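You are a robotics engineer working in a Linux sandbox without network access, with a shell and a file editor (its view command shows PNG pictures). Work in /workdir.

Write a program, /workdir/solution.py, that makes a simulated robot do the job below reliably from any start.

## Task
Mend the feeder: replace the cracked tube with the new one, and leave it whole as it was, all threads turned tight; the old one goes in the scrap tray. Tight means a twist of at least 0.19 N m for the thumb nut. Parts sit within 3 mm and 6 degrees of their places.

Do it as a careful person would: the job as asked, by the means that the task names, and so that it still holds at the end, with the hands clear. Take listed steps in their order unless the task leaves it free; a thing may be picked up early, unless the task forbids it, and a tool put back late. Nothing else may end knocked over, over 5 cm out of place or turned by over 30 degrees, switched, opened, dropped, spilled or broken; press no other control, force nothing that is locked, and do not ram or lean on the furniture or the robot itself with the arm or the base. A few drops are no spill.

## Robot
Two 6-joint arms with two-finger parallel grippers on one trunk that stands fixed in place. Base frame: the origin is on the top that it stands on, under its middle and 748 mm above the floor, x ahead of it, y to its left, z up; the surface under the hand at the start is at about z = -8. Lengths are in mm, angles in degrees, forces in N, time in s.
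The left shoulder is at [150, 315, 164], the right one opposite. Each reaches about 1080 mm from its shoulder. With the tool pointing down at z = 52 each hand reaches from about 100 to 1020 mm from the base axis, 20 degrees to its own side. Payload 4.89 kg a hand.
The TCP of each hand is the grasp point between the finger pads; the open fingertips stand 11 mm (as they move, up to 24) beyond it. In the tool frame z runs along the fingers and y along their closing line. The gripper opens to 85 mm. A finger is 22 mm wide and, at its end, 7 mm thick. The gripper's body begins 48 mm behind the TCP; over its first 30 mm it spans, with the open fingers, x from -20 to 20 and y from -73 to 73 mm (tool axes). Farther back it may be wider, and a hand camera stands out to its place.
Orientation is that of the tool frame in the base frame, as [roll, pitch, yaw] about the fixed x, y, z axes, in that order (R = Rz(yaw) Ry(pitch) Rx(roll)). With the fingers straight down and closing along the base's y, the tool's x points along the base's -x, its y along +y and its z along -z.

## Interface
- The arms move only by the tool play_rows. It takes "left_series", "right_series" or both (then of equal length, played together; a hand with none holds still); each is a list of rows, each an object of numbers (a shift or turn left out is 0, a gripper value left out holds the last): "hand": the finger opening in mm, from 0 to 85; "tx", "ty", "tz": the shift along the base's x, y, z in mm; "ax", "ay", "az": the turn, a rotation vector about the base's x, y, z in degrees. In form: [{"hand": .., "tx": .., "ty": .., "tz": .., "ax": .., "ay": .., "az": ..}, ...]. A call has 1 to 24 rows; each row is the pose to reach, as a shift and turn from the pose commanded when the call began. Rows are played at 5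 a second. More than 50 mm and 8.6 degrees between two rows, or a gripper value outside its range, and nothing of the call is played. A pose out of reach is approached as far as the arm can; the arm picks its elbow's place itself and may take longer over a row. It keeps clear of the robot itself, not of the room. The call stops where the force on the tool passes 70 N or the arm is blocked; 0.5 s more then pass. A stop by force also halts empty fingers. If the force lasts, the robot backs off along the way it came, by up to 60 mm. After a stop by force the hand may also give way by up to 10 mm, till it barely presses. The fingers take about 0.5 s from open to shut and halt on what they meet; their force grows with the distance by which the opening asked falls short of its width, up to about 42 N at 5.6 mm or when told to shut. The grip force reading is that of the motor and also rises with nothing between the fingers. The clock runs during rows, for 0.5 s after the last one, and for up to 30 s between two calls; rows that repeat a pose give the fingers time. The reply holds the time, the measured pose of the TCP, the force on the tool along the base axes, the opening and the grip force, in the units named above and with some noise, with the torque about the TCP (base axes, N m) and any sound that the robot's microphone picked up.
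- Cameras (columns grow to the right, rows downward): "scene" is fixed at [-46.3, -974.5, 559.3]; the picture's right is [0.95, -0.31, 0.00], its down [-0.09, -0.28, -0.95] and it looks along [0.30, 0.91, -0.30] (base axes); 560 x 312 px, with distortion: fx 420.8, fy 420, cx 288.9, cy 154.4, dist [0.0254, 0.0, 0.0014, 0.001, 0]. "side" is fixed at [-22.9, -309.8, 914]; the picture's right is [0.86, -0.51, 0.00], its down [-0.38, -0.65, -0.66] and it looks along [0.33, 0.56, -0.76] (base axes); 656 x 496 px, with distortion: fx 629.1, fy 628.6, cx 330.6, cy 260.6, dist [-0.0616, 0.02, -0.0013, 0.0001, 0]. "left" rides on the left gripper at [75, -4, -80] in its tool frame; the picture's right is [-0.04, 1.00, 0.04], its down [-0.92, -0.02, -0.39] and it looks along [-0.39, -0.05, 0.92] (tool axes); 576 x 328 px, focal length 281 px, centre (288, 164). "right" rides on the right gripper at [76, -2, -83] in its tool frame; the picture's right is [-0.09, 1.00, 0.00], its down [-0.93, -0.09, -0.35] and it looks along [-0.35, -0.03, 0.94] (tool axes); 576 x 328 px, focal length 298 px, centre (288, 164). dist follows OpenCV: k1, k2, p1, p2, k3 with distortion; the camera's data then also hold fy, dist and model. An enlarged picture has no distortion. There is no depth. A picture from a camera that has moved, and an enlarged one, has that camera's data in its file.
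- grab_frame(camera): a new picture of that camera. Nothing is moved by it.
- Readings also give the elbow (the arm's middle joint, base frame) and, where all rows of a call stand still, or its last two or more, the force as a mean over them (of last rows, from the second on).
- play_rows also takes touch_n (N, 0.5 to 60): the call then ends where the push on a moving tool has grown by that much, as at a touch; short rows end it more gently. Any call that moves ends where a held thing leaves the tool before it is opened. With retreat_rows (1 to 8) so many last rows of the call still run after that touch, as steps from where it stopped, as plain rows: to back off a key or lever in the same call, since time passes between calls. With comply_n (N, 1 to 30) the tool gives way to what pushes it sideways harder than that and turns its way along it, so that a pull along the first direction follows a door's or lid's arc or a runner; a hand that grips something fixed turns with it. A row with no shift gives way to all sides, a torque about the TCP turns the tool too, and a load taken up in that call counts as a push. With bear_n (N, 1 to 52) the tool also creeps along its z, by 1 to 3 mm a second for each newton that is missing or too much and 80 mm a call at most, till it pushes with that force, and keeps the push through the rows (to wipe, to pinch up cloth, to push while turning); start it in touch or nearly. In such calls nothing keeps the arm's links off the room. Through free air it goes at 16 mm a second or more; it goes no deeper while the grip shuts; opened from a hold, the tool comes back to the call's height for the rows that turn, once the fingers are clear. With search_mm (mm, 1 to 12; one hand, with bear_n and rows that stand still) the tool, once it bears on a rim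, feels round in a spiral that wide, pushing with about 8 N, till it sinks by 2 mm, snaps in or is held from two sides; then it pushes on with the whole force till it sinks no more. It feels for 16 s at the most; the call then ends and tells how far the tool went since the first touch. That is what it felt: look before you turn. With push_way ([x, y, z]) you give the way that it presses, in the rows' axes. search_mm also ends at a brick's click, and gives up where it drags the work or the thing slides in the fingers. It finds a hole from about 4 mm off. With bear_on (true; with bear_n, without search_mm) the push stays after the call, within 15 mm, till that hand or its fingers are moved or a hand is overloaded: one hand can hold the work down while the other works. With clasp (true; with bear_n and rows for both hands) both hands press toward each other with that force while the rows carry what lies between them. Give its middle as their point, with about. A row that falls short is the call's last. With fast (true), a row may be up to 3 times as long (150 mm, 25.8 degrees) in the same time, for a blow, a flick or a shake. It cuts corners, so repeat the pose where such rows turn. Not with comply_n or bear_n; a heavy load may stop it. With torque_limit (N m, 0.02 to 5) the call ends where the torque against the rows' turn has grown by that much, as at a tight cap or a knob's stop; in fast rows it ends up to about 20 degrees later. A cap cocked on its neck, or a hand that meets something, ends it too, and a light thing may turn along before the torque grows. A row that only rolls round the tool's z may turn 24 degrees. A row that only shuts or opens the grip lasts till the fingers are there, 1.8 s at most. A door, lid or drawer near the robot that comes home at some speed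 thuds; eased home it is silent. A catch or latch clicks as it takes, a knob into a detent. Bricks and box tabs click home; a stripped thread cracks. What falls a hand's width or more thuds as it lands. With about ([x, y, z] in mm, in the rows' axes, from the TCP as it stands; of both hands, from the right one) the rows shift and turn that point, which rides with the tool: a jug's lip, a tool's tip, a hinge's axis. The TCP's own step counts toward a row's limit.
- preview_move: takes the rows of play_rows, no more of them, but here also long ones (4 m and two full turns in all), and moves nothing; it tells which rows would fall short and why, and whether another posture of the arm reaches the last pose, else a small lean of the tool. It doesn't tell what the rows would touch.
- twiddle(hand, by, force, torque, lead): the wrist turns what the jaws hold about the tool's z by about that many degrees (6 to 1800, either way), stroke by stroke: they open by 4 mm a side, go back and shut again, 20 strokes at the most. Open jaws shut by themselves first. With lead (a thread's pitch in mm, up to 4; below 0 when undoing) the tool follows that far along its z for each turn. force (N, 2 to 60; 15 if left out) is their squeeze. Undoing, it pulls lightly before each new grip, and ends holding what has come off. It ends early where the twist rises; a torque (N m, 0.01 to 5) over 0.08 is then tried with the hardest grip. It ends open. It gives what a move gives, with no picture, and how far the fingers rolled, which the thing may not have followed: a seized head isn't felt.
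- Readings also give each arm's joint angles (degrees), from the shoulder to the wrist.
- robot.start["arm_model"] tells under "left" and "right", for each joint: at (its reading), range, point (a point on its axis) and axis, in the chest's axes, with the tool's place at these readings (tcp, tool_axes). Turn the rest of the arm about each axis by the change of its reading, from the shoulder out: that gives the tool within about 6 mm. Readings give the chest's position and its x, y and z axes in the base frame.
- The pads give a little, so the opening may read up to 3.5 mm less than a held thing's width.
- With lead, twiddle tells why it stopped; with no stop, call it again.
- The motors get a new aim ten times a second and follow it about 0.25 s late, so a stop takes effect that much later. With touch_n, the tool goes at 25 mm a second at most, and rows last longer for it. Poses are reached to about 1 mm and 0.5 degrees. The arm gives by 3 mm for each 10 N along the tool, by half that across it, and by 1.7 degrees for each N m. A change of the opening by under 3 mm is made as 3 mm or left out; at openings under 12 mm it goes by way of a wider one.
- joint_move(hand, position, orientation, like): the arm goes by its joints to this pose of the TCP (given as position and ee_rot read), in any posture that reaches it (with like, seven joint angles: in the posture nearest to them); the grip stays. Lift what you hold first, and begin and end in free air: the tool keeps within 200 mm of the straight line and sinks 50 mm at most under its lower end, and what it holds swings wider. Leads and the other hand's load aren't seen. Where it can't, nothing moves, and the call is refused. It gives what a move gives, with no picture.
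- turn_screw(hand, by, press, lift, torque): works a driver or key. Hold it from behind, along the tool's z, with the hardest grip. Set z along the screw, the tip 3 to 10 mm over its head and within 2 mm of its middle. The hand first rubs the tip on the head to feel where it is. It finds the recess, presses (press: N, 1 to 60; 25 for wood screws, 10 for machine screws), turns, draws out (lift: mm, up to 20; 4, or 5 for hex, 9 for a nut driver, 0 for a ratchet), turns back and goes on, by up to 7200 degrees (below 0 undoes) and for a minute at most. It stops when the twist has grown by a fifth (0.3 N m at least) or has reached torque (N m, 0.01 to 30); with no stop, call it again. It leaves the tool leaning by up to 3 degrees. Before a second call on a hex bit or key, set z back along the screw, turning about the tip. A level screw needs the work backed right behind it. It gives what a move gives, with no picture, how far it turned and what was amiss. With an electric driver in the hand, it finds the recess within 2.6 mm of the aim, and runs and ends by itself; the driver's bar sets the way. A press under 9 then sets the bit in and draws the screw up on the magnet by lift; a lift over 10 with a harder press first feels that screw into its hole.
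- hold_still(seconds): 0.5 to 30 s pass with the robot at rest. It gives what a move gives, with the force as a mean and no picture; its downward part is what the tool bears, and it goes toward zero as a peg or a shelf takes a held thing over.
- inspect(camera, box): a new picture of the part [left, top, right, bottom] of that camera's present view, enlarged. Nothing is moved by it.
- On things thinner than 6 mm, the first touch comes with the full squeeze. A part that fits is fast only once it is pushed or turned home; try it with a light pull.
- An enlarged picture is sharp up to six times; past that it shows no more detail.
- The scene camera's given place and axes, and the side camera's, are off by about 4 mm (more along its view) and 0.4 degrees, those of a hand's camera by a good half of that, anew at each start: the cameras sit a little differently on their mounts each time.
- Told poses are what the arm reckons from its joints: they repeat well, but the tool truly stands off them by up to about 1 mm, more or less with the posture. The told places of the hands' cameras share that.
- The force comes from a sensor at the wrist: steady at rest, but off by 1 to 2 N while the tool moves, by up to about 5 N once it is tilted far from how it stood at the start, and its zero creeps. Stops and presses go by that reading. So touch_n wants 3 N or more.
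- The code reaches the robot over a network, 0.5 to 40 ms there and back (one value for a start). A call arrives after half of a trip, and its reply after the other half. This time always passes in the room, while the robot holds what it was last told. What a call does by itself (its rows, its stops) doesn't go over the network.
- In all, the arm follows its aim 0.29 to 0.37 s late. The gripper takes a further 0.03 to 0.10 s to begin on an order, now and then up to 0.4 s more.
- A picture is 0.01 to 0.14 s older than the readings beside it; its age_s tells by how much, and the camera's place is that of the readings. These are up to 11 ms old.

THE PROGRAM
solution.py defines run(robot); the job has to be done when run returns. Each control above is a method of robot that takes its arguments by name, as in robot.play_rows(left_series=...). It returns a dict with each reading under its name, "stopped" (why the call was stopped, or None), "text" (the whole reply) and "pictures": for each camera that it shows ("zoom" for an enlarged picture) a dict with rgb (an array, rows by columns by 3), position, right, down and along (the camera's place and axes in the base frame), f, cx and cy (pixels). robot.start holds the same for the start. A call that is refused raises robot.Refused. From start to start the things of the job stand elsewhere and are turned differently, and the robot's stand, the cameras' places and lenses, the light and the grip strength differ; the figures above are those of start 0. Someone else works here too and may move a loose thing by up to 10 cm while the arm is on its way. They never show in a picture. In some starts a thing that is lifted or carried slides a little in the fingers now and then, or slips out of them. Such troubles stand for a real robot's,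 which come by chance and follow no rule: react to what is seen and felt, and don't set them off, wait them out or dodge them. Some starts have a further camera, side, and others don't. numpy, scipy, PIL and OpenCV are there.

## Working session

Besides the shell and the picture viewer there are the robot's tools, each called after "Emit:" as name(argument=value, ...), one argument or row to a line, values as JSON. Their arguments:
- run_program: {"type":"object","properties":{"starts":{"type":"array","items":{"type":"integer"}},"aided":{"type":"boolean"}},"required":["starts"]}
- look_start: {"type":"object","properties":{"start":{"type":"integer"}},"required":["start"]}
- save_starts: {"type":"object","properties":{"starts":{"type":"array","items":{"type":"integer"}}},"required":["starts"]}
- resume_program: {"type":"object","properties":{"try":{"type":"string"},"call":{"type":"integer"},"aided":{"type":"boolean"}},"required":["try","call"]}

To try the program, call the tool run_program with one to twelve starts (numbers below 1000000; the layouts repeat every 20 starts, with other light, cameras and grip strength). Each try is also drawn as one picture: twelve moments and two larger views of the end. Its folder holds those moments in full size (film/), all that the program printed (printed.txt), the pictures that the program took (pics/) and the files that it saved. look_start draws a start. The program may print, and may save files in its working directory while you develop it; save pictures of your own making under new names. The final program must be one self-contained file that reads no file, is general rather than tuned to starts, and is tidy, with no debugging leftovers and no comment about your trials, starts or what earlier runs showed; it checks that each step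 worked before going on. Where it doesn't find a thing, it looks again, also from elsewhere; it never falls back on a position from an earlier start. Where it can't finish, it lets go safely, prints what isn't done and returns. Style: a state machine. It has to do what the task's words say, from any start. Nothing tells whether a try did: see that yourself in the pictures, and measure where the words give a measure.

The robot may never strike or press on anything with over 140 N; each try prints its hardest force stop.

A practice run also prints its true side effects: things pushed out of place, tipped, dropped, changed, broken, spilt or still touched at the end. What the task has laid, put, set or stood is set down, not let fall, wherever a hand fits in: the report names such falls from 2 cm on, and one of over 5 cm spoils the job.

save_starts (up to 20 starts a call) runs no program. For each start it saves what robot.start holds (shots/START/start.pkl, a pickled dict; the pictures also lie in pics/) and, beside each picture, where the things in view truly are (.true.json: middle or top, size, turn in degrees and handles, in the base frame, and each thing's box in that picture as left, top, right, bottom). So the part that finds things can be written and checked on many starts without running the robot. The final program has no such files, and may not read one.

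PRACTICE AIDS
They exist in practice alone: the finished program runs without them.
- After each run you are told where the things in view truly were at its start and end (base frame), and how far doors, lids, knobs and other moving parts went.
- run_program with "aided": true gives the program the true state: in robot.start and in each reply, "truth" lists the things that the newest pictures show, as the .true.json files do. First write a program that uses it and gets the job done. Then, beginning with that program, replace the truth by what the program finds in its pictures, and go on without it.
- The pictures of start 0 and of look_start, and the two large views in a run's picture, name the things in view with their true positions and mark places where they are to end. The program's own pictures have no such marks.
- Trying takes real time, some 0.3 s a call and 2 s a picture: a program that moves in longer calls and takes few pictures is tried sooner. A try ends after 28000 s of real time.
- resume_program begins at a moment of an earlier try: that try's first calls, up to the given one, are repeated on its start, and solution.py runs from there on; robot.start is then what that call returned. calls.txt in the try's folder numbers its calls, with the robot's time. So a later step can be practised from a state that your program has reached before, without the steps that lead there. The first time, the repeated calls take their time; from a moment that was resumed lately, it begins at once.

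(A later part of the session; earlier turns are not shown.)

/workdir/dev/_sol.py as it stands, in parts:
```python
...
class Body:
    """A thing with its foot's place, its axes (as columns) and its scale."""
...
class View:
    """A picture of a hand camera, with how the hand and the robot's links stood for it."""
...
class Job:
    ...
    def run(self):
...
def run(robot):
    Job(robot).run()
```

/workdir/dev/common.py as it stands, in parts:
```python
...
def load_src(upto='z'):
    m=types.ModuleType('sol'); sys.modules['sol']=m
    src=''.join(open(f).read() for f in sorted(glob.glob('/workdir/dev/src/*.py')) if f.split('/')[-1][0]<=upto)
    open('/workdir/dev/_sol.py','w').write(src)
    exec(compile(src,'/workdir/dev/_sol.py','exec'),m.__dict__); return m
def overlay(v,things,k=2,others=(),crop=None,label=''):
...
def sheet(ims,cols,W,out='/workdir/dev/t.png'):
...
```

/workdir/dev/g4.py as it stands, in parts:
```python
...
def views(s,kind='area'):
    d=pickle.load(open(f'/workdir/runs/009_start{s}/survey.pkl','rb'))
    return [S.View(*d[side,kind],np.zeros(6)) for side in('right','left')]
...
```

```bash
cd /workdir/runs; grep -v "^    r#" 010_start12/log.txt | grep -v "^STATE \(lift\|choose\|put_aside\|pick\|aim\|leave\)" | sed 's/  */ /g; s/\[ /[/g; s/ lean 0.0//; s/ tilt 0//; s/\.0\([],]\)/\1/g' | cut -c1-170 | head -100
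```

```text
STATE start None #0 t0
 register [(1, 0.87), (2, 0.85)] [302.2 -12.1 1.3] 1.019 [[0.43, -0.21, 0.13, 0.04, 0.07, -0.02], [-0.37, 0.22, 0.26, 0.05, -0.13, -0.03]] TRUE [303, -14, 85] yaw -81.0
 found feeder mid [302.2 -12.1 96.9] yaw 0 1.019 TRUE [303, -14, 85] yaw -81.0
 found leaflet mid [451.1 66. 141.5] yaw -4 1.071 
 found tray mid [272.2 328.9 16.7] yaw 8 1.142 
 sight v9 0.94 new tube mid [279.8 -196.3 29.7] yaw 0 moved [-0.2 -0.3 0. ] TRUE [280, -199, 26] yaw 98.0
 found new tube mid [279.8 -196.3 29.7] yaw 0 1.019 TRUE [280, -199, 26] yaw 98.0
 plan right nut (array([302.2, -12.1, 190.4, 0. , 0. ]), array([235. , 100. , 1.3]), 0)
STATE calibrate nut #14 t15
 register [(10, 0.9), (11, 0.88), (12, 0.77), (13, 0.75), (14, 0.86)] [303.5 -13.6 -1.5] 1.019 [[-0.14, -3.14, 1.64, -0.03, -0.01, -0.05]] TRUE [303, -14, 85] yaw -81.0
 plan right nut (array([303.5, -13.6, 187.6, 150. , 0. ]), array([235. , -125. , -1.5]), 150)
 sight v15 0.95 nut mid [302.2 -13.9 175.5] yaw -81 moved [-1.3 -0.2 0. ] TRUE [303, -14, 175] yaw -81.0
STATE unscrew nut #30 t44
 gauge v16 nut mid [235. -124.4 82.3] lean 0.1 yaw -169 change(tool) [-0.2 -0.7 -0. ] TRUE [235, -125, 82] yaw -2.0
 plan right roof (array([302.2, -13.9, 169.9, 150. , 0. ]), array([185. , 100. , -1.5]), 150)
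 sight v17 0.82 roof mid [301.9 -13.2 141.4] yaw -81 moved [-0.3 0.7 0. ] TRUE [302, -14, 141] yaw -81.0
 gauge v18 roof mid [184.7 101.2 88.1] yaw -81 change(tool) [-0.6 -0.6 -0. ] TRUE [185, 100, 88] yaw -81.0
 plan right ring (array([301.9, -13.2, 139.8, 150. , 0. ]), array([185. , -75. , -1.5]), 150)
 sight v19 0.92 ring mid [302.3 -13.5 122.5] yaw -81 moved [0.3 -0.3 0. ] TRUE [302, -14, 122] yaw -81.0
 gauge v20 ring mid [185.7 -74.5 75.5] yaw -81 change(tool) [-0.1 -0.6 -0. ] TRUE [185, -75, 75] yaw -80.0
 plan right short tube (array([296.7, -8.9, 116.5, -40. , 45. ]), array([360. , 100. , -1.5]), -40)
 sight v21 0.73 short tube mid [302. -14.6 101.5] yaw -81 moved [-0.3 -1.2 0. ] TRUE [302, -14, 101] yaw -81.0
 gauge v22 short tube mid [365.3 95.7 84.9] lean 2.3 yaw -81 change(tool) [-2.8 -0.3 7. ] TRUE [360, 100, 87] yaw -81.0
 plan right collar (array([296.3, -11.2, 91.6, -31. , 45. ]), array([110. , -225. , -1.5]), -31)
 sight v23 0.86 collar mid [303. -15.2 76.7] yaw -82 moved [1.1 -0.6 0. ] TRUE [303, -15, 77] yaw -81.0
 gauge v24 collar mid [109.6 -225.8 79.3] lean 0.2 yaw -82 change(tool) [0.1 -0.2 -0.1] TRUE [109, -225, 79] yaw -80.0
 plan right cracked tube (array([296.8, -18.8, 63.3, 30. , 45. ]), array([272.2, 328.9, 2.5]), 30)
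 sight v25 0.88 cracked tube mid [304.8 -13.8 43.5] yaw -82 moved [1.7 1.4 0. ] TRUE [303, -15, 43] yaw -81.0
STATE scrap cracked tube #150 t249
 sight v26 0.67 tray mid [267.8 329.3 13.9] yaw 10 moved [-4.4 0.4 0. ] TRUE [273, 330, 12] yaw -82.0
 gauge v27 cracked tube mid [272.3 328.4 100.4] lean 0.2 yaw -82 change(tool) [-0.3 -0.6 0.3] TRUE [270, 327, 100] yaw -80.0
 plan right new tube (array([273.6, -192.7, 46.7, -30. , 45. ]), array([304.8, -13.8, 15.1]), -30)
 sight v28 0.86 feeder mid [302.3 -15.2 85.4] yaw -82 moved [-2.5 -1.4 0. ] TRUE [302, -15, 85] yaw -81.0
 sight v29 0.77 new tube mid [279.7 -199.2 26.9] yaw 0 moved [-0.1 -2.9 0. ] TRUE [280, -199, 26] yaw 98.0
STATE mount new tube #169 t276
 sight v30 0.79 feeder mid [311.9 -19.7 85.4] yaw -82 moved [9.6 -4.5 0. ] TRUE [302, -15, 85] yaw -81.0
 !! mount Trouble('the feeder is not where it was')
STATE recover new tube #172 t280
 plan right new tube (array([295.9, -12.2, 248.4, -30. , 45. ]), array([335. , -150. , -1.5]), -30)
 gauge v31 new tube mid [336.1 -150.7 96.8] lean 0.1 yaw 0 change(tool) [-0.5 -0.3 0.5] TRUE [336, -151, 96] yaw 98.0
STATE review new tube #180 t292
 sight v32 0.85 feeder mid [302.9 -13.6 85.4] yaw -82 moved [0.5 1.6 0. ] TRUE [302, -15, 85] yaw -81.0
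 sight v33 0.78 tray mid [272.2 325.2 13.9] yaw 8 moved [0. -3.7 0. ] 
 sight v34 0.94 nut mid [236.1 -124.4 12.7] yaw -169 moved [0.3 0. 0. ] TRUE [235, -126, 12] yaw -2.0
 sight v35 0.94 roof mid [186.5 99.3 18.3] yaw -81 moved [1. -0.1 0. ] TRUE [186, 98, 18] yaw -81.0
 sight v36 0.95 ring mid [185.4 -74.5 5.1] yaw -81 moved [0.2 0.4 0. ] TRUE [185, -76, 5] yaw -80.0
 sight v37 0.90 short tube mid [355.4 105.8 18.4] yaw -81 moved [-4.9 5. 0. ] TRUE [355, 105, 18] yaw -81.0
 sight v38 0.92 collar mid [110.6 -222.9 8.9] yaw -79 moved [0.1 0.8 0. ] TRUE [109, -224, 8] yaw -79.0
 sight v39 0.93 cracked tube mid [269.6 329.9 30.9] yaw -82 moved [-2.8 0.7 0. ] TRUE [270, 328, 31] yaw -81.0
 sight v40 0.88 new tube mid [336.4 -149. 26.9] yaw 0 moved [1.1 0.8 0. ] TRUE [336, -150, 26] yaw 98.0
 plan right new tube (array([329.1, -146.2, 46.7, -30. , 45. ]), array([302.3, -15.2, 15.1]), -30)
 sight v41 0.87 feeder mid [302.3 -15. 85.4] yaw -82 moved [0. 0.2 0. ] TRUE [302, -15, 85] yaw -81.0
 sight v42 0.77 new tube mid [335.1 -149.9 26.9] yaw 0 moved [-0.2 -0.1 0. ] TRUE [336, -150, 26] yaw 98.0
STATE mount new tube #202 t316
 sight v43 0.90 feeder mid [309.2 -18.4 85.4] yaw -82 moved [6.9 -3.3 0. ] TRUE [302, -15, 85] yaw -81.0
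 gauge v44 new tube mid [301.8 -14.4 218.9] lean 0.1 yaw -0 change(tool) [0.7 0.2 -0.7] TRUE [304, -16, 218] yaw 98.0
 gauge v45 new tube mid [306.3 -17.7 48.3] lean 1.0 yaw 0 change(tool) [-2.8 -0.6 4.8] TRUE [304, -16, 49] yaw 98.0
 gauge v46 new tube mid [304.9 -15.3 42.8] lean 0.2 yaw 0 change(tool) [-0.5 0.1 0.5] TRUE [302, -14, 44] yaw 98.0 tilt 1
 sight v47 0.72 feeder mid [302.3 -14.5 85.4] yaw -82 moved [-0.1 0.5 0. ] TRUE [302, -15, 85] yaw -81.0
 seated True new tube off [1.6 -0.2 -0.5] lean 0.1 rod [302.2 -14.6 -1.5] TRUE [302, -14, 43] yaw 98.0
 plan right collar (array([104.9, -220.2, 23.7, -32. , 45. ]), array([302.2, -14.6, 66.3]), -32)
 sight v48 0.75 feeder mid [303.1 -14.8 85.4] yaw -82 moved [0.9 -0.2 0. ] TRUE [302, -15, 85] yaw -81.0
 seated True new tube off [1.5 -0.4 -0.5] lean 0.3 rod [302.7 -14.7 -1.5] TRUE [302, -14, 43] yaw 98.0
 sight v49 0.85 collar mid [109.3 -224.5 8.9] yaw -81 moved [-1.2 -0.8 0. ] TRUE [109, -224, 8] yaw -79.0
STATE mount collar #230 t356
 sight v50 0.83 feeder mid [305. -16.1 85.4] yaw -82 moved [2.2 -1.4 0. ] TRUE [302, -15, 85] yaw -81.0
 gauge v51 collar mid [302.7 -15.2 200.8] lean 0.2 yaw -82 change(tool) [0.1 -0.4 -0.1] TRUE [303, -15, 200] yaw -80.0
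 gauge v52 collar mid [302.4 -14.5 77.3] yaw -82 change(tool) [0.2 -0.3 -0.2] TRUE [303, -15, 77] yaw -80.0
 sight v53 0.79 feeder mid [303.5 -14.8 85.4] yaw -82 moved [0.8 -0. 0. ] TRUE [302, -15, 85] yaw -81.0
 seated True collar off [1.7 -0.8 -0.2] lean 0.8 rod [302.6 -14.6 -1.5] TRUE [303, -15, 77] yaw -80.0
 plan right short tube (array([349.9, 110.4, 33.4, -40. , 45. ]), array([302.6, -14.6, 81.5]), -40)
 sight v54 0.81 feeder mid [303.6 -15. 85.4] yaw -82 moved [1. -0.4 0. ] TRUE [302, -15, 85] yaw -81.0
 seated True collar off [1.4 -0.8 -0.2] lean 1.0 rod [302.8 -14.9 -1.5] TRUE [303, -15, 77] yaw -80.0
 sight v55 0.68 short tube mid [355.2 106.3 18.4] yaw -81 moved [-0.2 0.5 0. ] TRUE [355, 105, 18] yaw -81.0
STATE mount short tube #250 t387
 sight v56 0.72 feeder mid [306.6 -18.4 85.4] yaw -82 moved [3.9 -3.5 0. ] TRUE [302, -15, 85] yaw -81.0
 gauge v57 short tube mid [309.4 -20.2 207.2] lean 1.0 yaw -82 change(tool) [-4.2 0.2 7.8] TRUE [304, -16, 209] yaw -82.0
 gauge v58 short tube mid [302.8 -14.6 105.4] lean 0.2 yaw -82 change(tool) [0.4 0.4 -0.4] TRUE [297, -11, 107] yaw -82.0 tilt 1
 gauge v59 short tube mid [304.5 -15.3 105.2] lean 0.3 yaw -82 change(tool) [-0. -0.4 0. ] TRUE [299, -11, 107] yaw -82.0 tilt 1
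 gauge v60 short tube mid [303.7 -12.4 105.4] lean 0.3 yaw -82 change(tool) [0.1 0.2 -0.1] TRUE [298, -9, 107] yaw -82.0 tilt 1
 gauge v61 short tube mid [302.3 -14.1 105.5] lean 0.3 yaw -82 change(tool) [-0. -0.1 0. ] TRUE [297, -11, 107] yaw -82.0 tilt 1
 gauge v62 short tube mid [301.2 -14.9 105.5] lean 0.1 yaw -82 change(tool) [-0.1 0.1 0.1] TRUE [296, -11, 107] yaw -82.0 tilt 1
 gauge v63 short tube mid [302.6 -16.7 105.3] lean 0.1 yaw -82 change(tool) [-0.3 0.1 0.3] TRUE [297, -13, 107] yaw -82.0 tilt 1
 gauge v64 short tube mid [303.3 -15.6 105.6] lean 0.1 yaw -82 change(tool) [0.5 -0.2 -0.5] TRUE [298, -12, 107] yaw -82.0 tilt 1
 gauge v65 short tube mid [304.9 -14.9 105.3] lean 0.3 yaw -82 change(tool) [0.3 -0.5 -0.3] TRUE [301, -12, 107] yaw -82.0 tilt 1
 gauge v66 short tube mid [304.9 -12. 105.1] lean 0.2 yaw -82 change(tool) [0.7 0. -0.7] TRUE [301, -9, 107] yaw -82.0 tilt 1
 gauge v67 short tube mid [303.8 -11.8 105.2] lean 0.1 yaw -82 change(tool) [-0.2 0.2 0.2] TRUE [300, -9, 107] yaw -82.0 tilt 1
 gauge v68 short tube mid [302. -11.8 105.4] lean 0.3 yaw -82 change(tool) [-0.4 -0.2 0.3] TRUE [298, -9, 107] yaw -82.0 tilt 1
 gauge v69 short tube mid [300.1 -13.2 105.3] lean 0.1 yaw -82 change(tool) [-0.5 0.2 0.5] TRUE [295, -10, 107] yaw -82.0 tilt 1
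 gauge v70 short tube mid [300.2 -14.2 105.4] yaw -82 change(tool) [0.1 0.3 -0.1] TRUE [295, -11, 107] yaw -82.0 tilt 1
 gauge v71 short tube mid [301.8 -17.5 105.1] lean 0.4 yaw -82 change(tool) [-0.8 0.2 0.8] TRUE [296, -13, 107] yaw -82.0 tilt 1
 gauge v72 short tube mid [301.1 -18.4 105.3] lean 0.4 yaw -82 change(tool) [0.2 -0.1 -0.2] TRUE [296, -15, 107] yaw -82.0 tilt 1
 gauge v73 short tube mid [303.7 -17.2 105.3] lean 0.1 yaw -82 change(tool) [0.7 -0. -0.7] TRUE [299, -14, 107] yaw -82.0 tilt 1
 gauge v74 short tube mid [304.4 -17.4 105.3] lean 0.1 yaw -82 change(tool) [0.2 -0.1 -0.2] TRUE [300, -14, 107] yaw -82.0 tilt 1
 !! mount Trouble('the short tube does not go down to its seat')
STATE recover short tube #343 t465
 plan right short tube (array([293. , -9.1, 226.5, -40.2, 44.3]), array([360. , 100. , -1.5]), -40)
 gauge v75 short tube mid [359.5 100. 88.6] lean 0.1 yaw -82 change(tool) [0.5 -0.4 -0.4] TRUE [356, 103, 90] yaw -82.0 tilt 1
STATE review short tube #351 t478
 sight v76 0.78 feeder mid [303.2 -13.5 85.4] yaw -82 moved [0.4 1.4 0. ] TRUE [302, -15, 85] yaw -81.0
```

```bash
cd /workdir/runs; cat > /workdir/dev/lg <<'EOF'
#!/bin/bash
# lg RUN FROM_CALL TO_CALL : log excerpt
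awk -v a=$2 -v b=$3 '{if(match($0,/#[0-9]+/)) n=substr($0,RSTART+1,RLENGTH-1)+0; if(n>=a&&n<=b) print}' /workdir/runs/$1/log.txt | sed 's/  */ /g; s/\[ /[/g; s/ \]/]/g; s/ lean 0.0//; s/ tilt 0//; s/\.0\([],]\)/\1/g; s/stopped in row/STOP/; s/array//g; s/ (\(right\|left\) hand)//' | cut -c1-${4:-150}
EOF
chmod +x /workdir/dev/lg; grep -n "STATE \(screw\|unscrew\)" 010_start12/log.txt | head -4; ../dev/lg 010_start12 26 44;  N=$(grep "STATE screw" 010_start12/log.txt | head -1 | sed 's/.*#\([0-9]*\).*/\1/'); ../dev/lg 010_start12 $((N-7)) $((N+90)) | grep -v "nudge<thr\|set_gap\|roll<regrip" | head -60
```

```text
31:STATE unscrew nut #30 t44
549:STATE screw nut #444 t597
682:STATE screw nut #569 t776
795:STATE unscrew nut #674 t884
 r#26 t37 r travel<pick n17 [303.4 -13.8 258.2 -121.6 -0.] g46.3 F[0.4 0. 0.8] M0.01 
 sight v15 0.95 nut mid [302.2 -13.9 175.5] yaw -81 moved [-1.3 -0.2 0.] TRUE [303, -14, 175] yaw -81.0
 r#28 t41 r feel<pick n15 [302.1 -13.8 187.6 -121.4 0.] g46.3 F[-0.3 -0.2 0.6] M0.01 
 r#29 t42 r settle<pick n1 [302. -13.8 187.8 -121.4 0.] g46.3 F[0.1 -0.1 0.7] M0.01 
 r#30 t44 r set_gap<grip n2 [302.4 -14. 188. -121.4 -0.1] g24.4 F[-0.5 -0.2 0.9] M0.01 
STATE unscrew nut #30 t44
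 r#31 t44 r nudge<bear n2 [302.4 -14. 188. -121.4 -0.1] g24.4 F[-4.4 -4.8 23.4] M0.01 
 r#32 t47 r roll<turn_nut n8 [302.8 -14. 188.1 -79.4 -0.1] g24.4 F[-3.3 -4.6 23.] M-0.03 
 r#33 t48 r nudge<bear n2 [302.8 -14. 188.1 -79.3 -0.1] g24.4 F[0.7 -0.3 0.5] M-0.02 
 r#34 t51 r roll<turn_nut n13 [302. -13.9 188.9 206.9 -0.1] g24.4 F[0. -1.1 0.5] M-0.03 
 r#35 t52 r nudge<threaded n2 [302. -14. 188.9 206.8 -0.1] g24.4 F[1. 0.3 -8.7] M0.03 
 r#36 t53 r nudge<threaded n2 [302. -13.9 188.9 206.8 -0.1] g24.4 F[-0.3 -1.3 -0.5] M0.04 
 r#37 t54 r set_gap<regrip n2 [302. -14. 188.9 206.8 -0.1] g36.0 F[0.2 -0.6 0.3] M0.01 
 r#38 t58 r roll<regrip n14 [302.3 -13.4 188.4 -121.7 0.] g36.0 F[-0.3 -0.5 -0.2] M0.0 
 r#39 t59 r set_gap<grip n2 [302.4 -13.4 188.5 -121.7 0.] g24.4 F[0.2 -0.4 0.4] M0.0 
 r#40 t62 r roll<turn_nut n14 [302.5 -13.6 189.4 207.2 0.] g24.4 F[-0.2 0.1 0.3] M0.0 
 r#41 t63 r nudge<threaded n2 [302.5 -13.6 189.4 207.1 -0.] g24.4 F[0.5 0.5 -8.8] M0.04 
 r#42 t64 r nudge<threaded n2 [302.5 -13.6 189.4 207.1 -0.] g24.4 F[-0.7 -0.6 0.2] M0.04 
 r#43 t66 r set_gap<regrip n2 [302.5 -13.6 189.4 207.1 -0.] g36.0 F[-0.2 -0.4 -0.2] M0.01 
 r#44 t69 r roll<regrip n14 [302.5 -13.8 189.8 -121.7 -0.1] g36.0 F[0. 0.4 0.3] M0.01 
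 r#438 t592 r feel<mount n3 [303. -14.5 206.8 206.4 0.] g23.9 F[-0.3 0. 0.4] M0.03 
 r#439 t593 r settle<mount n1 [303. -14.5 207. 206.5 0.] g23.9 F[-0.6 0. 0.6] M0.03 
 r#440 t594 r settle<mount n1 [303. -14.5 207. 206.5 0.] g23.9 F[-0.6 -0.3 0.5] M0.02 
 r#441 t594 r settle<mount n1 [303. -14.5 207. 206.5 0.] g23.9 F[-0.8 0. 0.7] M0.02 
 r#442 t595 r settle<mount n1 [302.8 -15.2 206.7 206.4 0.] g23.9 F[-0.2 -0.7 0.6] M0.01 
 r#443 t597 r feel<mount n8 [302.6 -15. 193.7 206.5 -0.] g23.9 F[-0.5 0. 1.4] M0.01 STOP 6: the force 
 gauge v106 nut mid [302.5 -14.3 181.4] lean 0.1 yaw 97 change(tool) [0.1 -0. -0.] TRUE [303, -15, 181] yaw -96.0
STATE screw nut #444 t597
 r#445 t598 r nudge<bear n2 [302.7 -15. 193.7 206.5 0.1] g23.9 F[-4.3 0.4 3.9] M0.0 
 r#446 t602 r roll<turn_nut n14 [303.6 -14.5 192.7 -121.7 -0.] g23.9 F[-2.6 3.3 4.] M0.03 
 r#447 t602 r nudge<bear n2 [303.6 -14.5 192.7 -121.7 0.1] g23.9 F[-0.4 0. 1.6] M0.02 
 r#453 t612 r nudge<bear n2 [303.5 -15.1 192.8 206.4 0.2] g24.4 F[-0.9 -0.1 3.7] M0.03 
 r#454 t616 r roll<turn_nut n14 [303.5 -15. 191.9 -120.9 0.1] g24.4 F[-1.9 -0.7 5.8] M0.03 
 r#455 t617 r nudge<bear n2 [303.5 -14.9 191.9 -121.2 0.1] g24.4 F[-0.8 0.1 1.] M0.04 
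 r#461 t626 r nudge<bear n2 [303.5 -14.9 192.4 206.5 0.3] g24.4 F[-1.3 0.2 3.7] M0.01 
 r#462 t629 r roll<turn_nut n14 [303.4 -14.8 191.7 -121.5 0.1] g24.4 F[-1. 0.1 6.3] M0.04 
 r#463 t630 r nudge<bear n2 [303.4 -14.8 191.7 -121.6 0.1] g24.4 F[-0.6 0.3 1.2] M0.03 
 r#469 t641 r nudge<bear n2 [303.7 -14.7 192.5 206.5 0.2] g23.9 F[-1.5 -1.3 5.9] M0.01 
 r#470 t644 r roll<turn_nut n14 [303.2 -14.4 191.5 -121.5 0.1] g23.9 F[0.9 3.6 5.] M0.03 
 r#471 t645 r nudge<bear n2 [303.2 -14.3 191.5 -121.5 0.1] g23.9 F[-0.4 0.2 1.2] M0.02 
 r#477 t655 r nudge<bear n2 [303.8 -15.3 191.5 206.6 0.2] g24.4 F[-0.9 -0.5 3.9] M0.0 
 r#478 t658 r roll<turn_nut n14 [303.2 -14.4 190.3 -121.7 -0.] g24.4 F[-4.1 0.3 5.] M0.03 
 r#479 t659 r nudge<bear n2 [303.2 -14.4 190.3 -121.7 0.1] g24.4 F[-3.8 1. 2.5] M0.02 
 r#480 t660 r nudge<bear n2 [303.2 -14.4 190.3 -121.7 0.1] g24.4 F[-3.1 1.7 1.7] M0.03 
 r#483 t665 r nudge<bear n2 [303.3 -15.2 190.5 -121.7 0.1] g24.4 F[-0.8 0.2 1.4] M-0.01 
 r#487 t673 r nudge<bear n2 [303.3 -15.5 191.3 206.8 0.2] g24.4 F[-0.6 -0.3 3.] M0.01 
 r#488 t677 r roll<turn_nut n14 [303.2 -15.1 190.2 -121.6 0.2] g24.4 F[-2. -0.6 5.9] M0.04 
 r#489 t678 r nudge<bear n2 [303.2 -15.1 190.2 -121.6 0.2] g24.4 F[-1. 0. 1.2] M0.01 
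 r#495 t688 r nudge<bear n2 [303.4 -15.2 190.6 206.4 0.1] g24.4 F[-3.5 -4.1 20.3] M0.0 
 r#496 t695 r roll<turn_nut n24 [303.1 -15.3 190.2 41.4 -0.] g24.4 F[-5. -7.1 21.3] M0.03 
 r#497 t697 r roll<turn_nut n24 [303.1 -14.7 190. -21.1 0.1] g24.4 F[-1.4 0. 2.3] M-0.1 STOP 11: the torq 
 r#498 t698 r nudge<bear n2 [303.1 -14.7 190. -21.1 0.2] g24.4 F[-4.2 -3.3 20.8] M-0.09 
 r#499 t699 r roll<turn_nut n15 [303.1 -14.7 190. -21.6 0.2] g24.4 F[0. -0.5 2.] M-0.13 STOP 2: the torqu 
 r#500 t700 r nudge<bear n2 [303.1 -14.7 190. -21.5 0.2] g24.4 F[-3.7 -3.1 20.5] M-0.04 
 r#501 t701 r roll<turn_nut n15 [303.1 -14.7 190. -22.5 0.3] g24.4 F[-1.6 -0.5 3.5] M-0.13 STOP 2: the torqu 
 r#502 t702 r nudge<bear n2 [303.1 -14.7 190. -22.4 0.3] g24.4 F[-3.8 -3. 18.8] M0.01 
 r#503 t703 r roll<turn_nut n15 [303.1 -14.7 190. -22.9 0.3] g24.4 F[-1.4 -0.1 1.9] M-0.1 STOP 2: the torqu 
 r#504 t704 r nudge<bear n2 [303.1 -14.7 190. -22.8 0.4] g24.4 F[-4.1 -4.1 21.7] M-0.12 
 r#505 t705 r roll<turn_nut n15 [303.1 -14.7 190. -24.1 0.4] g24.4 F[-0.8 -0.3 2.5] M-0.14 STOP 2: the torqu 
 r#506 t706 r nudge<bear n2 [303.1 -14.6 190. -24. 0.4] g24.4 F[-3.8 -2.6 17.8] M-0.07 
 r#507 t707 r nudge<bear n2 [303.1 -14.6 190. -24. 0.4] g24.4 F[-4.8 -4. 23.5] M-0.09 
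 r#508 t708 r roll<turn_nut n14 [303.1 -14.6 190. -24.9 0.5] g24.4 F[-1.7 -1.1 3.] M-0.14 STOP 2: the torqu 
 r#509 t709 r nudge<bear n2 [303.1 -14.6 190. -24.8 0.5] g24.4 F[-4.2 -3.1 18.8] M-0.11 
 r#510 t709 r roll<turn_nut n14 [303.1 -14.6 190. -25.2 0.5] g24.4 F[-1.4 -0.8 3.7] M-0.13 STOP 2: the torqu 
 r#511 t710 r nudge<bear n2 [303.1 -14.6 190. -25.1 0.6] g24.4 F[-3.1 -3.5 19.8] M-0.1 
 r#512 t711 r roll<turn_nut n14 [303.1 -14.6 190. -25.7 0.6] g24.4 F[-0.6 0.1 2.] M-0.14 STOP 2: the torqu 
 r#513 t712 r nudge<bear n2 [303.1 -14.6 190. -25.7 0.6] g24.4 F[-4.2 -4.2 21.8] M-0.13 
 r#514 t713 r roll<turn_nut n14 [303.1 -14.6 190. -26.6 0.7] g24.4 F[-1.1 0.2 2.7] M-0.15 STOP 2: the torqu 
 r#515 t714 r nudge<bear n2 [303.1 -14.6 190. -26.6 0.7] g24.4 F[-4.5 -2.7 19.] M-0.09 
 r#516 t715 r roll<turn_nut n14 [303.1 -14.6 190. -27. 0.7] g24.4 F[-0.9 -0.6 2.5] M-0.16 STOP 2: the torqu 
 r#517 t716 r nudge<bear n2 [303.3 -14.3 189.9 -27. 0.7] g24.4 F[-3.3 -3.5 19.2] M-0.14 
 r#518 t717 r roll<turn_nut n14 [303.3 -14.3 189.9 -28. 0.8] g24.4 F[-1.1 0. 2.] M-0.15 STOP 2: the torqu 
 r#519 t718 r nudge<bear n2 [303.3 -14.3 189.9 -27.9 0.8] g24.4 F[-4. -3.6 21.3] M-0.15 
 r#520 t719 r roll<turn_nut n14 [303.3 -14.3 189.9 -28.4 0.8] g24.4 F[-0.8 -1.1 3.2] M-0.16 STOP 2: the torqu 
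 r#521 t720 r nudge<bear n2 [303.3 -14.3 189.9 -28.2 0.8] g24.4 F[-4. -3.9 19.7] M-0.12 
 r#522 t720 r roll<turn_nut n14 [303.3 -14.3 189.9 -29.1 0.9] g24.4 F[-0.6 -0.2 2.] M-0.16 STOP 2: the torqu 
 r#523 t722 r nudge<bear n2 [303.3 -14.3 189.9 -29. 0.9] g24.4 F[-4.3 -3.7 21.6] M-0.14 
 r#524 t722 r roll<turn_nut n14 [303.3 -14.3 189.9 -29.6 0.9] g24.4 F[-1. -0.4 2.7] M-0.18 STOP 2: the torqu 
 r#525 t723 r nudge<bear n2 [303.3 -14.3 189.9 -29.6 0.9] g24.4 F[-3.2 -3.4 18.8] M-0.16 
 r#526 t724 r roll<turn_nut n14 [303.3 -14.3 189.9 -30.6 1.] g24.4 F[-1.2 0.1 2.1] M-0.17 STOP 2: the torqu 
```

```bash
cd /workdir/runs; ../dev/lg 010_start12 596 700 125 | grep -v "nudge<bear\|sight v1[12][0-9] 0... \(tray\|crack\)" | awk 'NR%2==0 || NR>24' | head -52; echo; ../dev/lg 010_start12 752 777 125 | head -24
```

```text
 r#599 t804 r roll<turn_nut n24 [306.3 -10.6 186. 200.8 -2.4] g23.7 F[-0.3 0.9 1.7] M-0.24 STOP 2: the torqu 
 r#603 t808 r roll<turn_nut n24 [307. -9.7 185.7 200.2 -3.] g23.7 F[-1. -0.4 1.7] M-0.22 STOP 2: the torqu 
 r#608 t812 r roll<turn_nut n24 [307. -9.3 185.7 199.9 -3.3] g23.7 F[-2.3 0.6 3.1] M-0.19 STOP 2: the torqu 
 r#612 t816 r roll<turn_nut n24 [307. -9.7 185.8 199.7 -3.6] g23.7 F[-0.9 0.5 1.1] M-0.07 STOP 2: the torqu 
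 r#616 t820 r roll<turn_nut n24 [307.4 -9.1 185.8 199.3 -3.9] g23.7 F[-2. 0.1 3.1] M-0.15 STOP 2: the torqu 
 r#620 t823 r roll<turn_nut n24 [307.5 -8.6 185.7 199.1 -4.2] g23.7 F[-0.6 2.3 0.4] M0.08 STOP 2: the torqu 
 r#624 t827 r roll<turn_nut n24 [307.5 -8.5 185.7 198.8 -4.4] g23.7 F[-0.7 0.5 1.6] M-0.08 STOP 2: the torqu 
 r#628 t831 r roll<turn_nut n24 [308. -8.5 185.6 198.7 -4.9] g23.7 F[1.6 0.6 3.9] M-0.21 STOP 2: the torqu 
 r#633 t835 r roll<turn_nut n24 [308.1 -8.3 185.6 198.3 -5.2] g23.7 F[-0.9 -1.3 4.4] M-0.17 STOP 2: the torqu 
 r#638 t840 r roll<turn_nut n24 [308.5 -7.7 185.4 198.2 -5.7] g23.7 F[-1.5 -1.1 4.2] M-0.2 STOP 2: the torqu 
 r#643 t845 r roll<turn_nut n24 [309. -7. 185.4 197.9 -6.1] g23.7 F[0.5 -0.4 2.9] M-0.16 STOP 2: the torqu 
 r#647 t848 r roll<turn_nut n24 [309.1 -7.3 185.4 197.9 -6.4] g23.7 F[-1.1 1.5 2.2] M0.0 STOP 2: the torqu 
 r#649 t850 r roll<turn_nut n24 [309.2 -7.1 185.3 197.9 -6.6] g23.7 F[0.5 -0.5 3.4] M-0.2 STOP 2: the torqu 
 r#652 t853 r roll<turn_nut n24 [309.5 -6.4 185.2 197. -6.8] g23.7 F[-2.7 -0.5 5.] M-0.28 STOP 2: the torqu 
 r#655 t856 r roll<turn_nut n24 [309.5 -6.3 185.2 196.7 -7.1] g23.7 F[-1.8 0.2 3.] M-0.18 STOP 2: the torqu 
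 r#657 t858 r roll<turn_nut n24 [309.8 -5.8 185.2 196.2 -7.2] g23.7 F[0.1 1.7 1.1] M-0.1 STOP 2: the torqu 
 !! screw Trouble('the nut does not run down')
STATE recover nut #657 t858
 r#658 t859 r nudge<threaded n2 [309.5 -6.3 185.2 196.6 -7.2] g23.7 F[-0.3 -0.6 -1.8] M-0.04 
 r#659 t860 r nudge<threaded n2 [309.9 -6.1 185.2 196.7 -7.3] g23.7 F[-1.1 0.4 0.7] M0.11 
 r#660 t861 r set_gap<release n2 [309.9 -6.1 185.2 196.7 -7.3] g46.3 F[-1.1 -0.2 0.8] M0.01 
 r#661 t862 r release<free_hand n4 [301.1 -9.2 255.2 196.7 -7.3] g46.3 F[-1. -0.2 0.1] M0.0 
STATE review nut #661 t862
 r#662 t867 r travel<withdraw n20 [307.5 -172.8 562. 51.2 -12.5] g85.3 F[-0.3 0.4 0.6] M0.02 
 r#663 t869 r travel<withdraw n7 [309.9 -230.3 670.7 0. -14.3] g85.3 F[-0.2 -0.1 0.8] M0.0 
 r#664 t872 l man_lookouts<review n7 [309.3 230. 670.1 0.1 -12.3] g85.3 F[-2.3 -1.8 0.6] M-0.01 
 sight v112 0.87 feeder mid [310.5 -5.8 85.4] yaw -82 moved [7.1 8.6 0.] TRUE [310, -7, 85] yaw -48.0
 sight v115 0.95 nut mid [310. -5.2 173.3] lean 3.1 yaw -91 moved [-0.8 0.6 0.4] TRUE [310, -7, 175] yaw -139.0
STATE choose nut #668 t872
 seated False nut off [0.4 -0. -2.6] lean 7.5 rod [310.5 -5.8 -1.5] TRUE [310, -7, 175] yaw -139.0
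 plan right nut (([309.3, -6.3, 185. , 18.2, 7.5]), ([210. , 75. , -1.5]), 18)
 r#669 t875 l employ<choose n7 [59.2 200.9 679.6 -40. -0.] g85.3 F[-0.6 -1.7 1.] M0.03 
STATE pick nut #669 t875
 r#670 t879 r travel<pick n17 [313.8 2.1 254.1 -119.8 7.6] g46.1 F[-1.2 -0.3 1.4] M0.04 
 sight v116 0.93 nut mid [309.1 -7. 174.3] lean 0.6 yaw -93 moved [-1.7 -1.2 1.4] TRUE [310, -7, 175] yaw -139.0
 r#672 t882 r feel<pick n14 [309.2 -7.4 186.8 -119.7 -0.] g46.1 F[-0.3 0.9 0.7] M0.01 
 r#673 t883 r settle<pick n1 [309.1 -7.4 186.8 -119.7 0.1] g46.1 F[-0.3 0.5 0.6] M0.02 
 r#674 t884 r set_gap<grip n2 [308.9 -7.4 187.1 -119.6 0.1] g23.9 F[-1.3 1. 0.6] M0.19 
STATE unscrew nut #674 t884
 r#676 t888 r roll<turn_nut n8 [310.2 -5.7 186.3 -78.8 -0.2] g23.9 F[0.3 2.5 19.1] M-0.51 
 r#677 t890 r roll<turn_nut n8 [310.3 -5.7 186.2 -118.7 -0.3] g23.9 F[-0.6 -0.7 18.4] M0.53 
 r#679 t893 r roll<turn_nut n8 [310.6 -5.9 186.1 -78.1 -0.2] g23.7 F[-2.2 -4.3 31.7] M-0.13 
 r#680 t895 r roll<turn_nut n8 [310.1 -5.6 185.9 -118.2 -0.3] g23.9 F[-2.2 -2.8 31.6] M0.66 
 r#682 t898 r roll<turn_nut n8 [310.6 -5.5 185.4 -78. -0.5] g23.7 F[-2.7 -1.5 40.9] M-0.12 
 r#683 t901 r roll<turn_nut n8 [310.2 -5.4 184.8 -118.4 -0.5] g23.9 F[-2.3 -1.8 38.2] M0.67 
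 !! unscrew Trouble('the nut does not come loose')
STATE recover nut #683 t901
 r#687 t905 r nudge<threaded n2 [309. -6.7 184.5 -119.6 0.1] g23.9 F[0.8 0.6 -8.3] M0.08 
 r#688 t906 r nudge<threaded n2 [309. -6.7 184.5 -119.6 0.1] g23.9 F[-0.5 -0.6 0.9] M0.06 
 r#689 t907 r set_gap<release n2 [309. -6.7 184.5 -119.6 0.1] g46.3 F[0.1 -0.3 0.7] M0.01 
 r#690 t908 r release<free_hand n4 [308.6 -7.2 255.4 -119.6 -0.] g46.3 F[-0.7 0.1 0.] M0.0 
STATE review nut #690 t908

 r#752 t1002 l employ<choose n7 [60.2 200.5 679.7 -40. 0.2] g85.3 F[-1.1 -2. 0.6] M0.04 
STATE pick nut #752 t1002
 r#753 t1006 r travel<pick n17 [309. -5. 253.4 -120.8 1.4] g46.3 F[-1.3 0.3 1.3] M0.02 
 sight v131 0.95 nut mid [308.1 -5.7 174.4] lean 0.8 yaw -92 moved [-0.1 1.1 2.2] TRUE [309, -6, 175] yaw -143.0
 r#755 t1009 r feel<pick n14 [308.2 -5.6 186.8 -120.7 0.3] g46.3 F[-1.1 0.5 1.6] M0.02 
 r#756 t1010 r settle<pick n1 [308.1 -5.7 185.9 -120.7 0.2] g46.3 F[-0.8 0.2 1.6] M0.02 
 r#757 t1012 r set_gap<grip n2 [308.4 -6.2 186.1 -120.7 -0.3] g23.9 F[-1. 0.5 1.3] M0.14 
STATE unscrew nut #757 t1012
 r#758 t1013 r nudge<bear n2 [308.4 -6.2 186.1 -120.7 -0.3] g23.9 F[-4.6 -2.7 20.6] M0.19 
 r#759 t1016 r roll<turn_nut n8 [308.8 -5.3 185.9 -79.7 -0.3] g23.9 F[0. 2.3 19.] M-0.5 
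 r#760 t1018 r roll<turn_nut n8 [308.7 -5.1 185.9 -119.4 -0.3] g23.9 F[-1. 1.2 19.5] M0.59 
 r#761 t1019 r nudge<bear n2 [308.7 -5.1 185.8 -119.8 -0.5] g23.9 F[-5.6 -1.9 34.2] M0.45 
 r#762 t1021 r roll<turn_nut n8 [309.2 -5.1 185.7 -79. -0.5] g23.7 F[-1. 0.4 31.9] M-0.12 
 r#763 t1023 r roll<turn_nut n8 [308.7 -4.9 185.4 -119.3 -0.5] g23.9 F[-2.1 -3.2 32.5] M0.65 
 r#764 t1024 r nudge<bear n2 [308.9 -4.6 185.4 -119.7 -0.6] g23.9 F[-6.4 -1.3 42.3] M0.46 
 r#765 t1026 r roll<turn_nut n8 [309.2 -4.6 185. -79. -0.5] g23.7 F[-3.7 -0.7 41.2] M-0.12 
 r#766 t1028 r roll<turn_nut n8 [308.7 -4.6 184.7 -120.3 -0.9] g23.7 F[-3.5 -0.3 40.5] M0.13 
 !! unscrew Trouble('the nut does not come loose')
STATE recover nut #766 t1028
 r#767 t1030 r nudge<bear n2 [308.4 -5.1 184.7 -120.6 -0.8] g23.7 F[2.4 3.9 4.6] M0.06 
 r#768 t1031 r nudge<bear n2 [308.4 -5.4 184.5 -120.6 -0.8] g23.7 F[-0.4 3.3 2.7] M0.05 
 r#769 t1032 r nudge<threaded n2 [308.3 -6.1 184.5 -120.6 -0.6] g23.7 F[-0.1 1.9 0.7] M0.06 
 r#770 t1033 r nudge<threaded n2 [308.3 -6.1 184.5 -120.6 -0.6] g23.7 F[-1.3 -0.2 1.] M0.07 
STATE lift nut #770 t1033
```

```bash
cd /workdir/dev; cat > vw.py <<'EOF'
from common import *
S=load_src(); np.set_printoptions(precision=2,suppress=True,linewidth=170)
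TN={'feeder':'feeder dish','dish':'feeder dish','collar':'perch collar','ring':'top ring','roof':'feeder roof','nut':'thumb nut','tray':'scrap tray'}
_C={}
def recs(run):
    if run not in _C:
        f=open(glob.glob(f'/workdir/runs/{run}/views.pkl')[0],'rb'); L=[None]
        try:
            while 1: L.append(pickle.load(f))
        except Exception: pass
        _C[run]=L
    return _C[run]
def view(run,n):
    d=recs(run)[n]; v=S.View({**d['pic'],'rgb':cv2.imdecode(d['png'],1)},d['tcp'],d['axes'],d['gap'],d['mount'],d['links'])
    v.things={t[0]:S.Body(*t) for t in d['things']}; v.truth={k:d['truth'][TN.get(k,k)] for k in list(S.SHAPES)+['feeder'] if TN.get(k,k) in d['truth']}; v.mount=d['mount']; v.side=d['side']; return v
if __name__=='__main__':
    cols,W=int(sys.argv[1]),int(sys.argv[2]); ims=[]
    for a in sys.argv[3:]:
        if 'start' in a: run=a; continue
        v=view(run,int(a.rstrip('p'))); ims.append(overlay(v,[] if a.endswith('p') else [t for t in v.things.values()],2,label=f'{run[4:]} v{a}'))
    sheet(ims,cols,W)
EOF
cd ../runs; grep -B7 -m3 '!!.*\(pick\|mount\)' 010_start6/log.txt | sed 's/  */ /g' | cut -c1-160; grep -A14 "STATE review" 010_start6/log.txt | grep "sight\|found\|STATE rev" | sed 's/  */ /g' | cut -c1-160 | sed -n 9,20p
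```

```text
STATE pick collar #185 t332
 r#186 t334 l travel<pick n3 [314.2 -21.5 268.9 96.6 45. ] g81.9 F[-1.8 1.5 -0.4] M-0.18 
 r#187 t336 l travel<pick n8 [119.6 125. 93.5 96.7 44.8] g81.9 F[-0.7 1.5 0.2] M-0.06 
 sight v35 0.87 collar mid [110.7 199.8 10.3] lean 0.0 yaw 84 moved [0.2 0.1 0. ] TRUE [110.0, 200.0, 10.0] yaw -96.0 tilt 0
 r#189 t341 l feel<pick n20 [111.4 194.7 23.2 94.3 45. ] g81.9 F[-1.5 1.4 0.6] M-0.14 
 r#190 t342 l settle<pick n1 [111. 193.9 23.1 93.7 45. ] g81.9 F[-1.2 1.6 0.8] M-0.12 
 r#191 t343 l set_gap<grip n2 [111. 194. 23.1 93.8 45.1] g51.8 F[-1.5 1.5 0.7] M-0.14 
 !! pick Trouble('the fingers did not close on the collar')
--
 r#337 t539 r feel<pick n14 [186.6 124.2 24.5 89.9 0.2] g49.3 F[ 0. -0.3 -0.3] M0.0 
 r#338 t540 r settle<pick n1 [186.6 124.3 24.5 89.9 0.2] g49.3 F[-0.1 -0.5 -0.2] M0.0 
 r#339 t542 r set_gap<grip n2 [186.7 124.5 24.7 89.9 -0.2] g27.2 F[ 0.2 -1. -0.3] M0.0 
STATE lift nut #339 t542
 r#340 t544 r lift<<module> n3 [186.7 124.1 59.4 89.9 -0.3] g27.2 F[ 0.5 -0.5 -0.8] M-0.01 
STATE mount nut #340 t544
 !! play_shifts Trouble('the part slipped out of the fingers')
 !! mount Trouble('the part slipped out of the fingers')
--
 sight v89 0.66 nut mid [304.6 58.1 198.6] lean 0.0 yaw 87 moved [-1.9 4.5 0. ] TRUE [192.0, 141.0, 12.0] yaw -94.0 tilt 86
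STATE choose nut #348 t552
 plan right nut (array([305.4, 44.2, 208.9, 70. , 0. ]), array([210. , 150. , -2.3]), 70)
 r#349 t554 l employ<choose n7 [ 59.6 201.4 680.5 -39.7 -0. ] g85.1 F[0.3 0.3 0.2] M0.0 
STATE pick nut #349 t554
 r#350 t559 r travel<pick n16 [ 305. 44.5 278.8 -116.6 -0. ] g50.6 F[ 0.2 -0.5 0.3] M0.0 
 sight v90 0.35 nut mid [306.5 53.5 198.6] lean 0.0 yaw 87 moved [1.2 9.3 0. ] TRUE [192.0, 141.0, 12.0] yaw -94.0 tilt 86
 !! pick Trouble('the nut is not where it was')
 sight v43 0.12 collar mid [107.6 190.2 10.3] lean 0.0 yaw 48 moved [-3.1 -9.6 0. ] TRUE [77.0, 109.0, 10.0] yaw -96.0 tilt 0
 sight v44 0.87 cracked tube mid [354.9 292.4 34.6] lean 0.0 yaw 87 moved [ 2. -4.3 0. ] TRUE [354.0, 293.0, 34.0] yaw -92.0 tilt 0
 sight v45 0.45 collar mid [301.9 62.4 86.8] lean 0.0 yaw 41 moved [-4. 8.6 0. ] TRUE [77.0, 109.0, 10.0] yaw -96.0 tilt 0
 sight v46 0.24 collar mid [301.1 41.6 86.8] lean 0.0 yaw 83 moved [ -4.8 -12.1 0. ] TRUE [77.0, 109.0, 10.0] yaw -96.0 tilt 0
STATE review nut #341 t545
 sight v85 0.81 feeder mid [306.7 53.3 96.3] lean 0.0 yaw 87 moved [ 0.2 -0.4 0. ] TRUE [305.0, 54.0, 96.0] yaw -92.0 tilt 0
 sight v86 0.78 tray mid [351. 293.4 12.1] lean 0.0 yaw -14 moved [-1.9 -3.5 0. ] 
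 sight v87 0.83 cracked tube mid [355.8 293.4 34. ] lean 0.0 yaw 87 moved [1. 1. 0.] TRUE [354.0, 293.0, 34.0] yaw -92.0 tilt 0
 sight v88 0.70 nut mid [305.4 44.2 198.6] lean 0.0 yaw 87 moved [-1.1 -9.4 0. ] TRUE [192.0, 141.0, 12.0] yaw -94.0 tilt 86
 sight v89 0.66 nut mid [304.6 58.1 198.6] lean 0.0 yaw 87 moved [-1.9 4.5 0. ] TRUE [192.0, 141.0, 12.0] yaw -94.0 tilt 86
 sight v90 0.35 nut mid [306.5 53.5 198.6] lean 0.0 yaw 87 moved [1.2 9.3 0. ] TRUE [192.0, 141.0, 12.0] yaw -94.0 tilt 86
STATE review nut #351 t559
```

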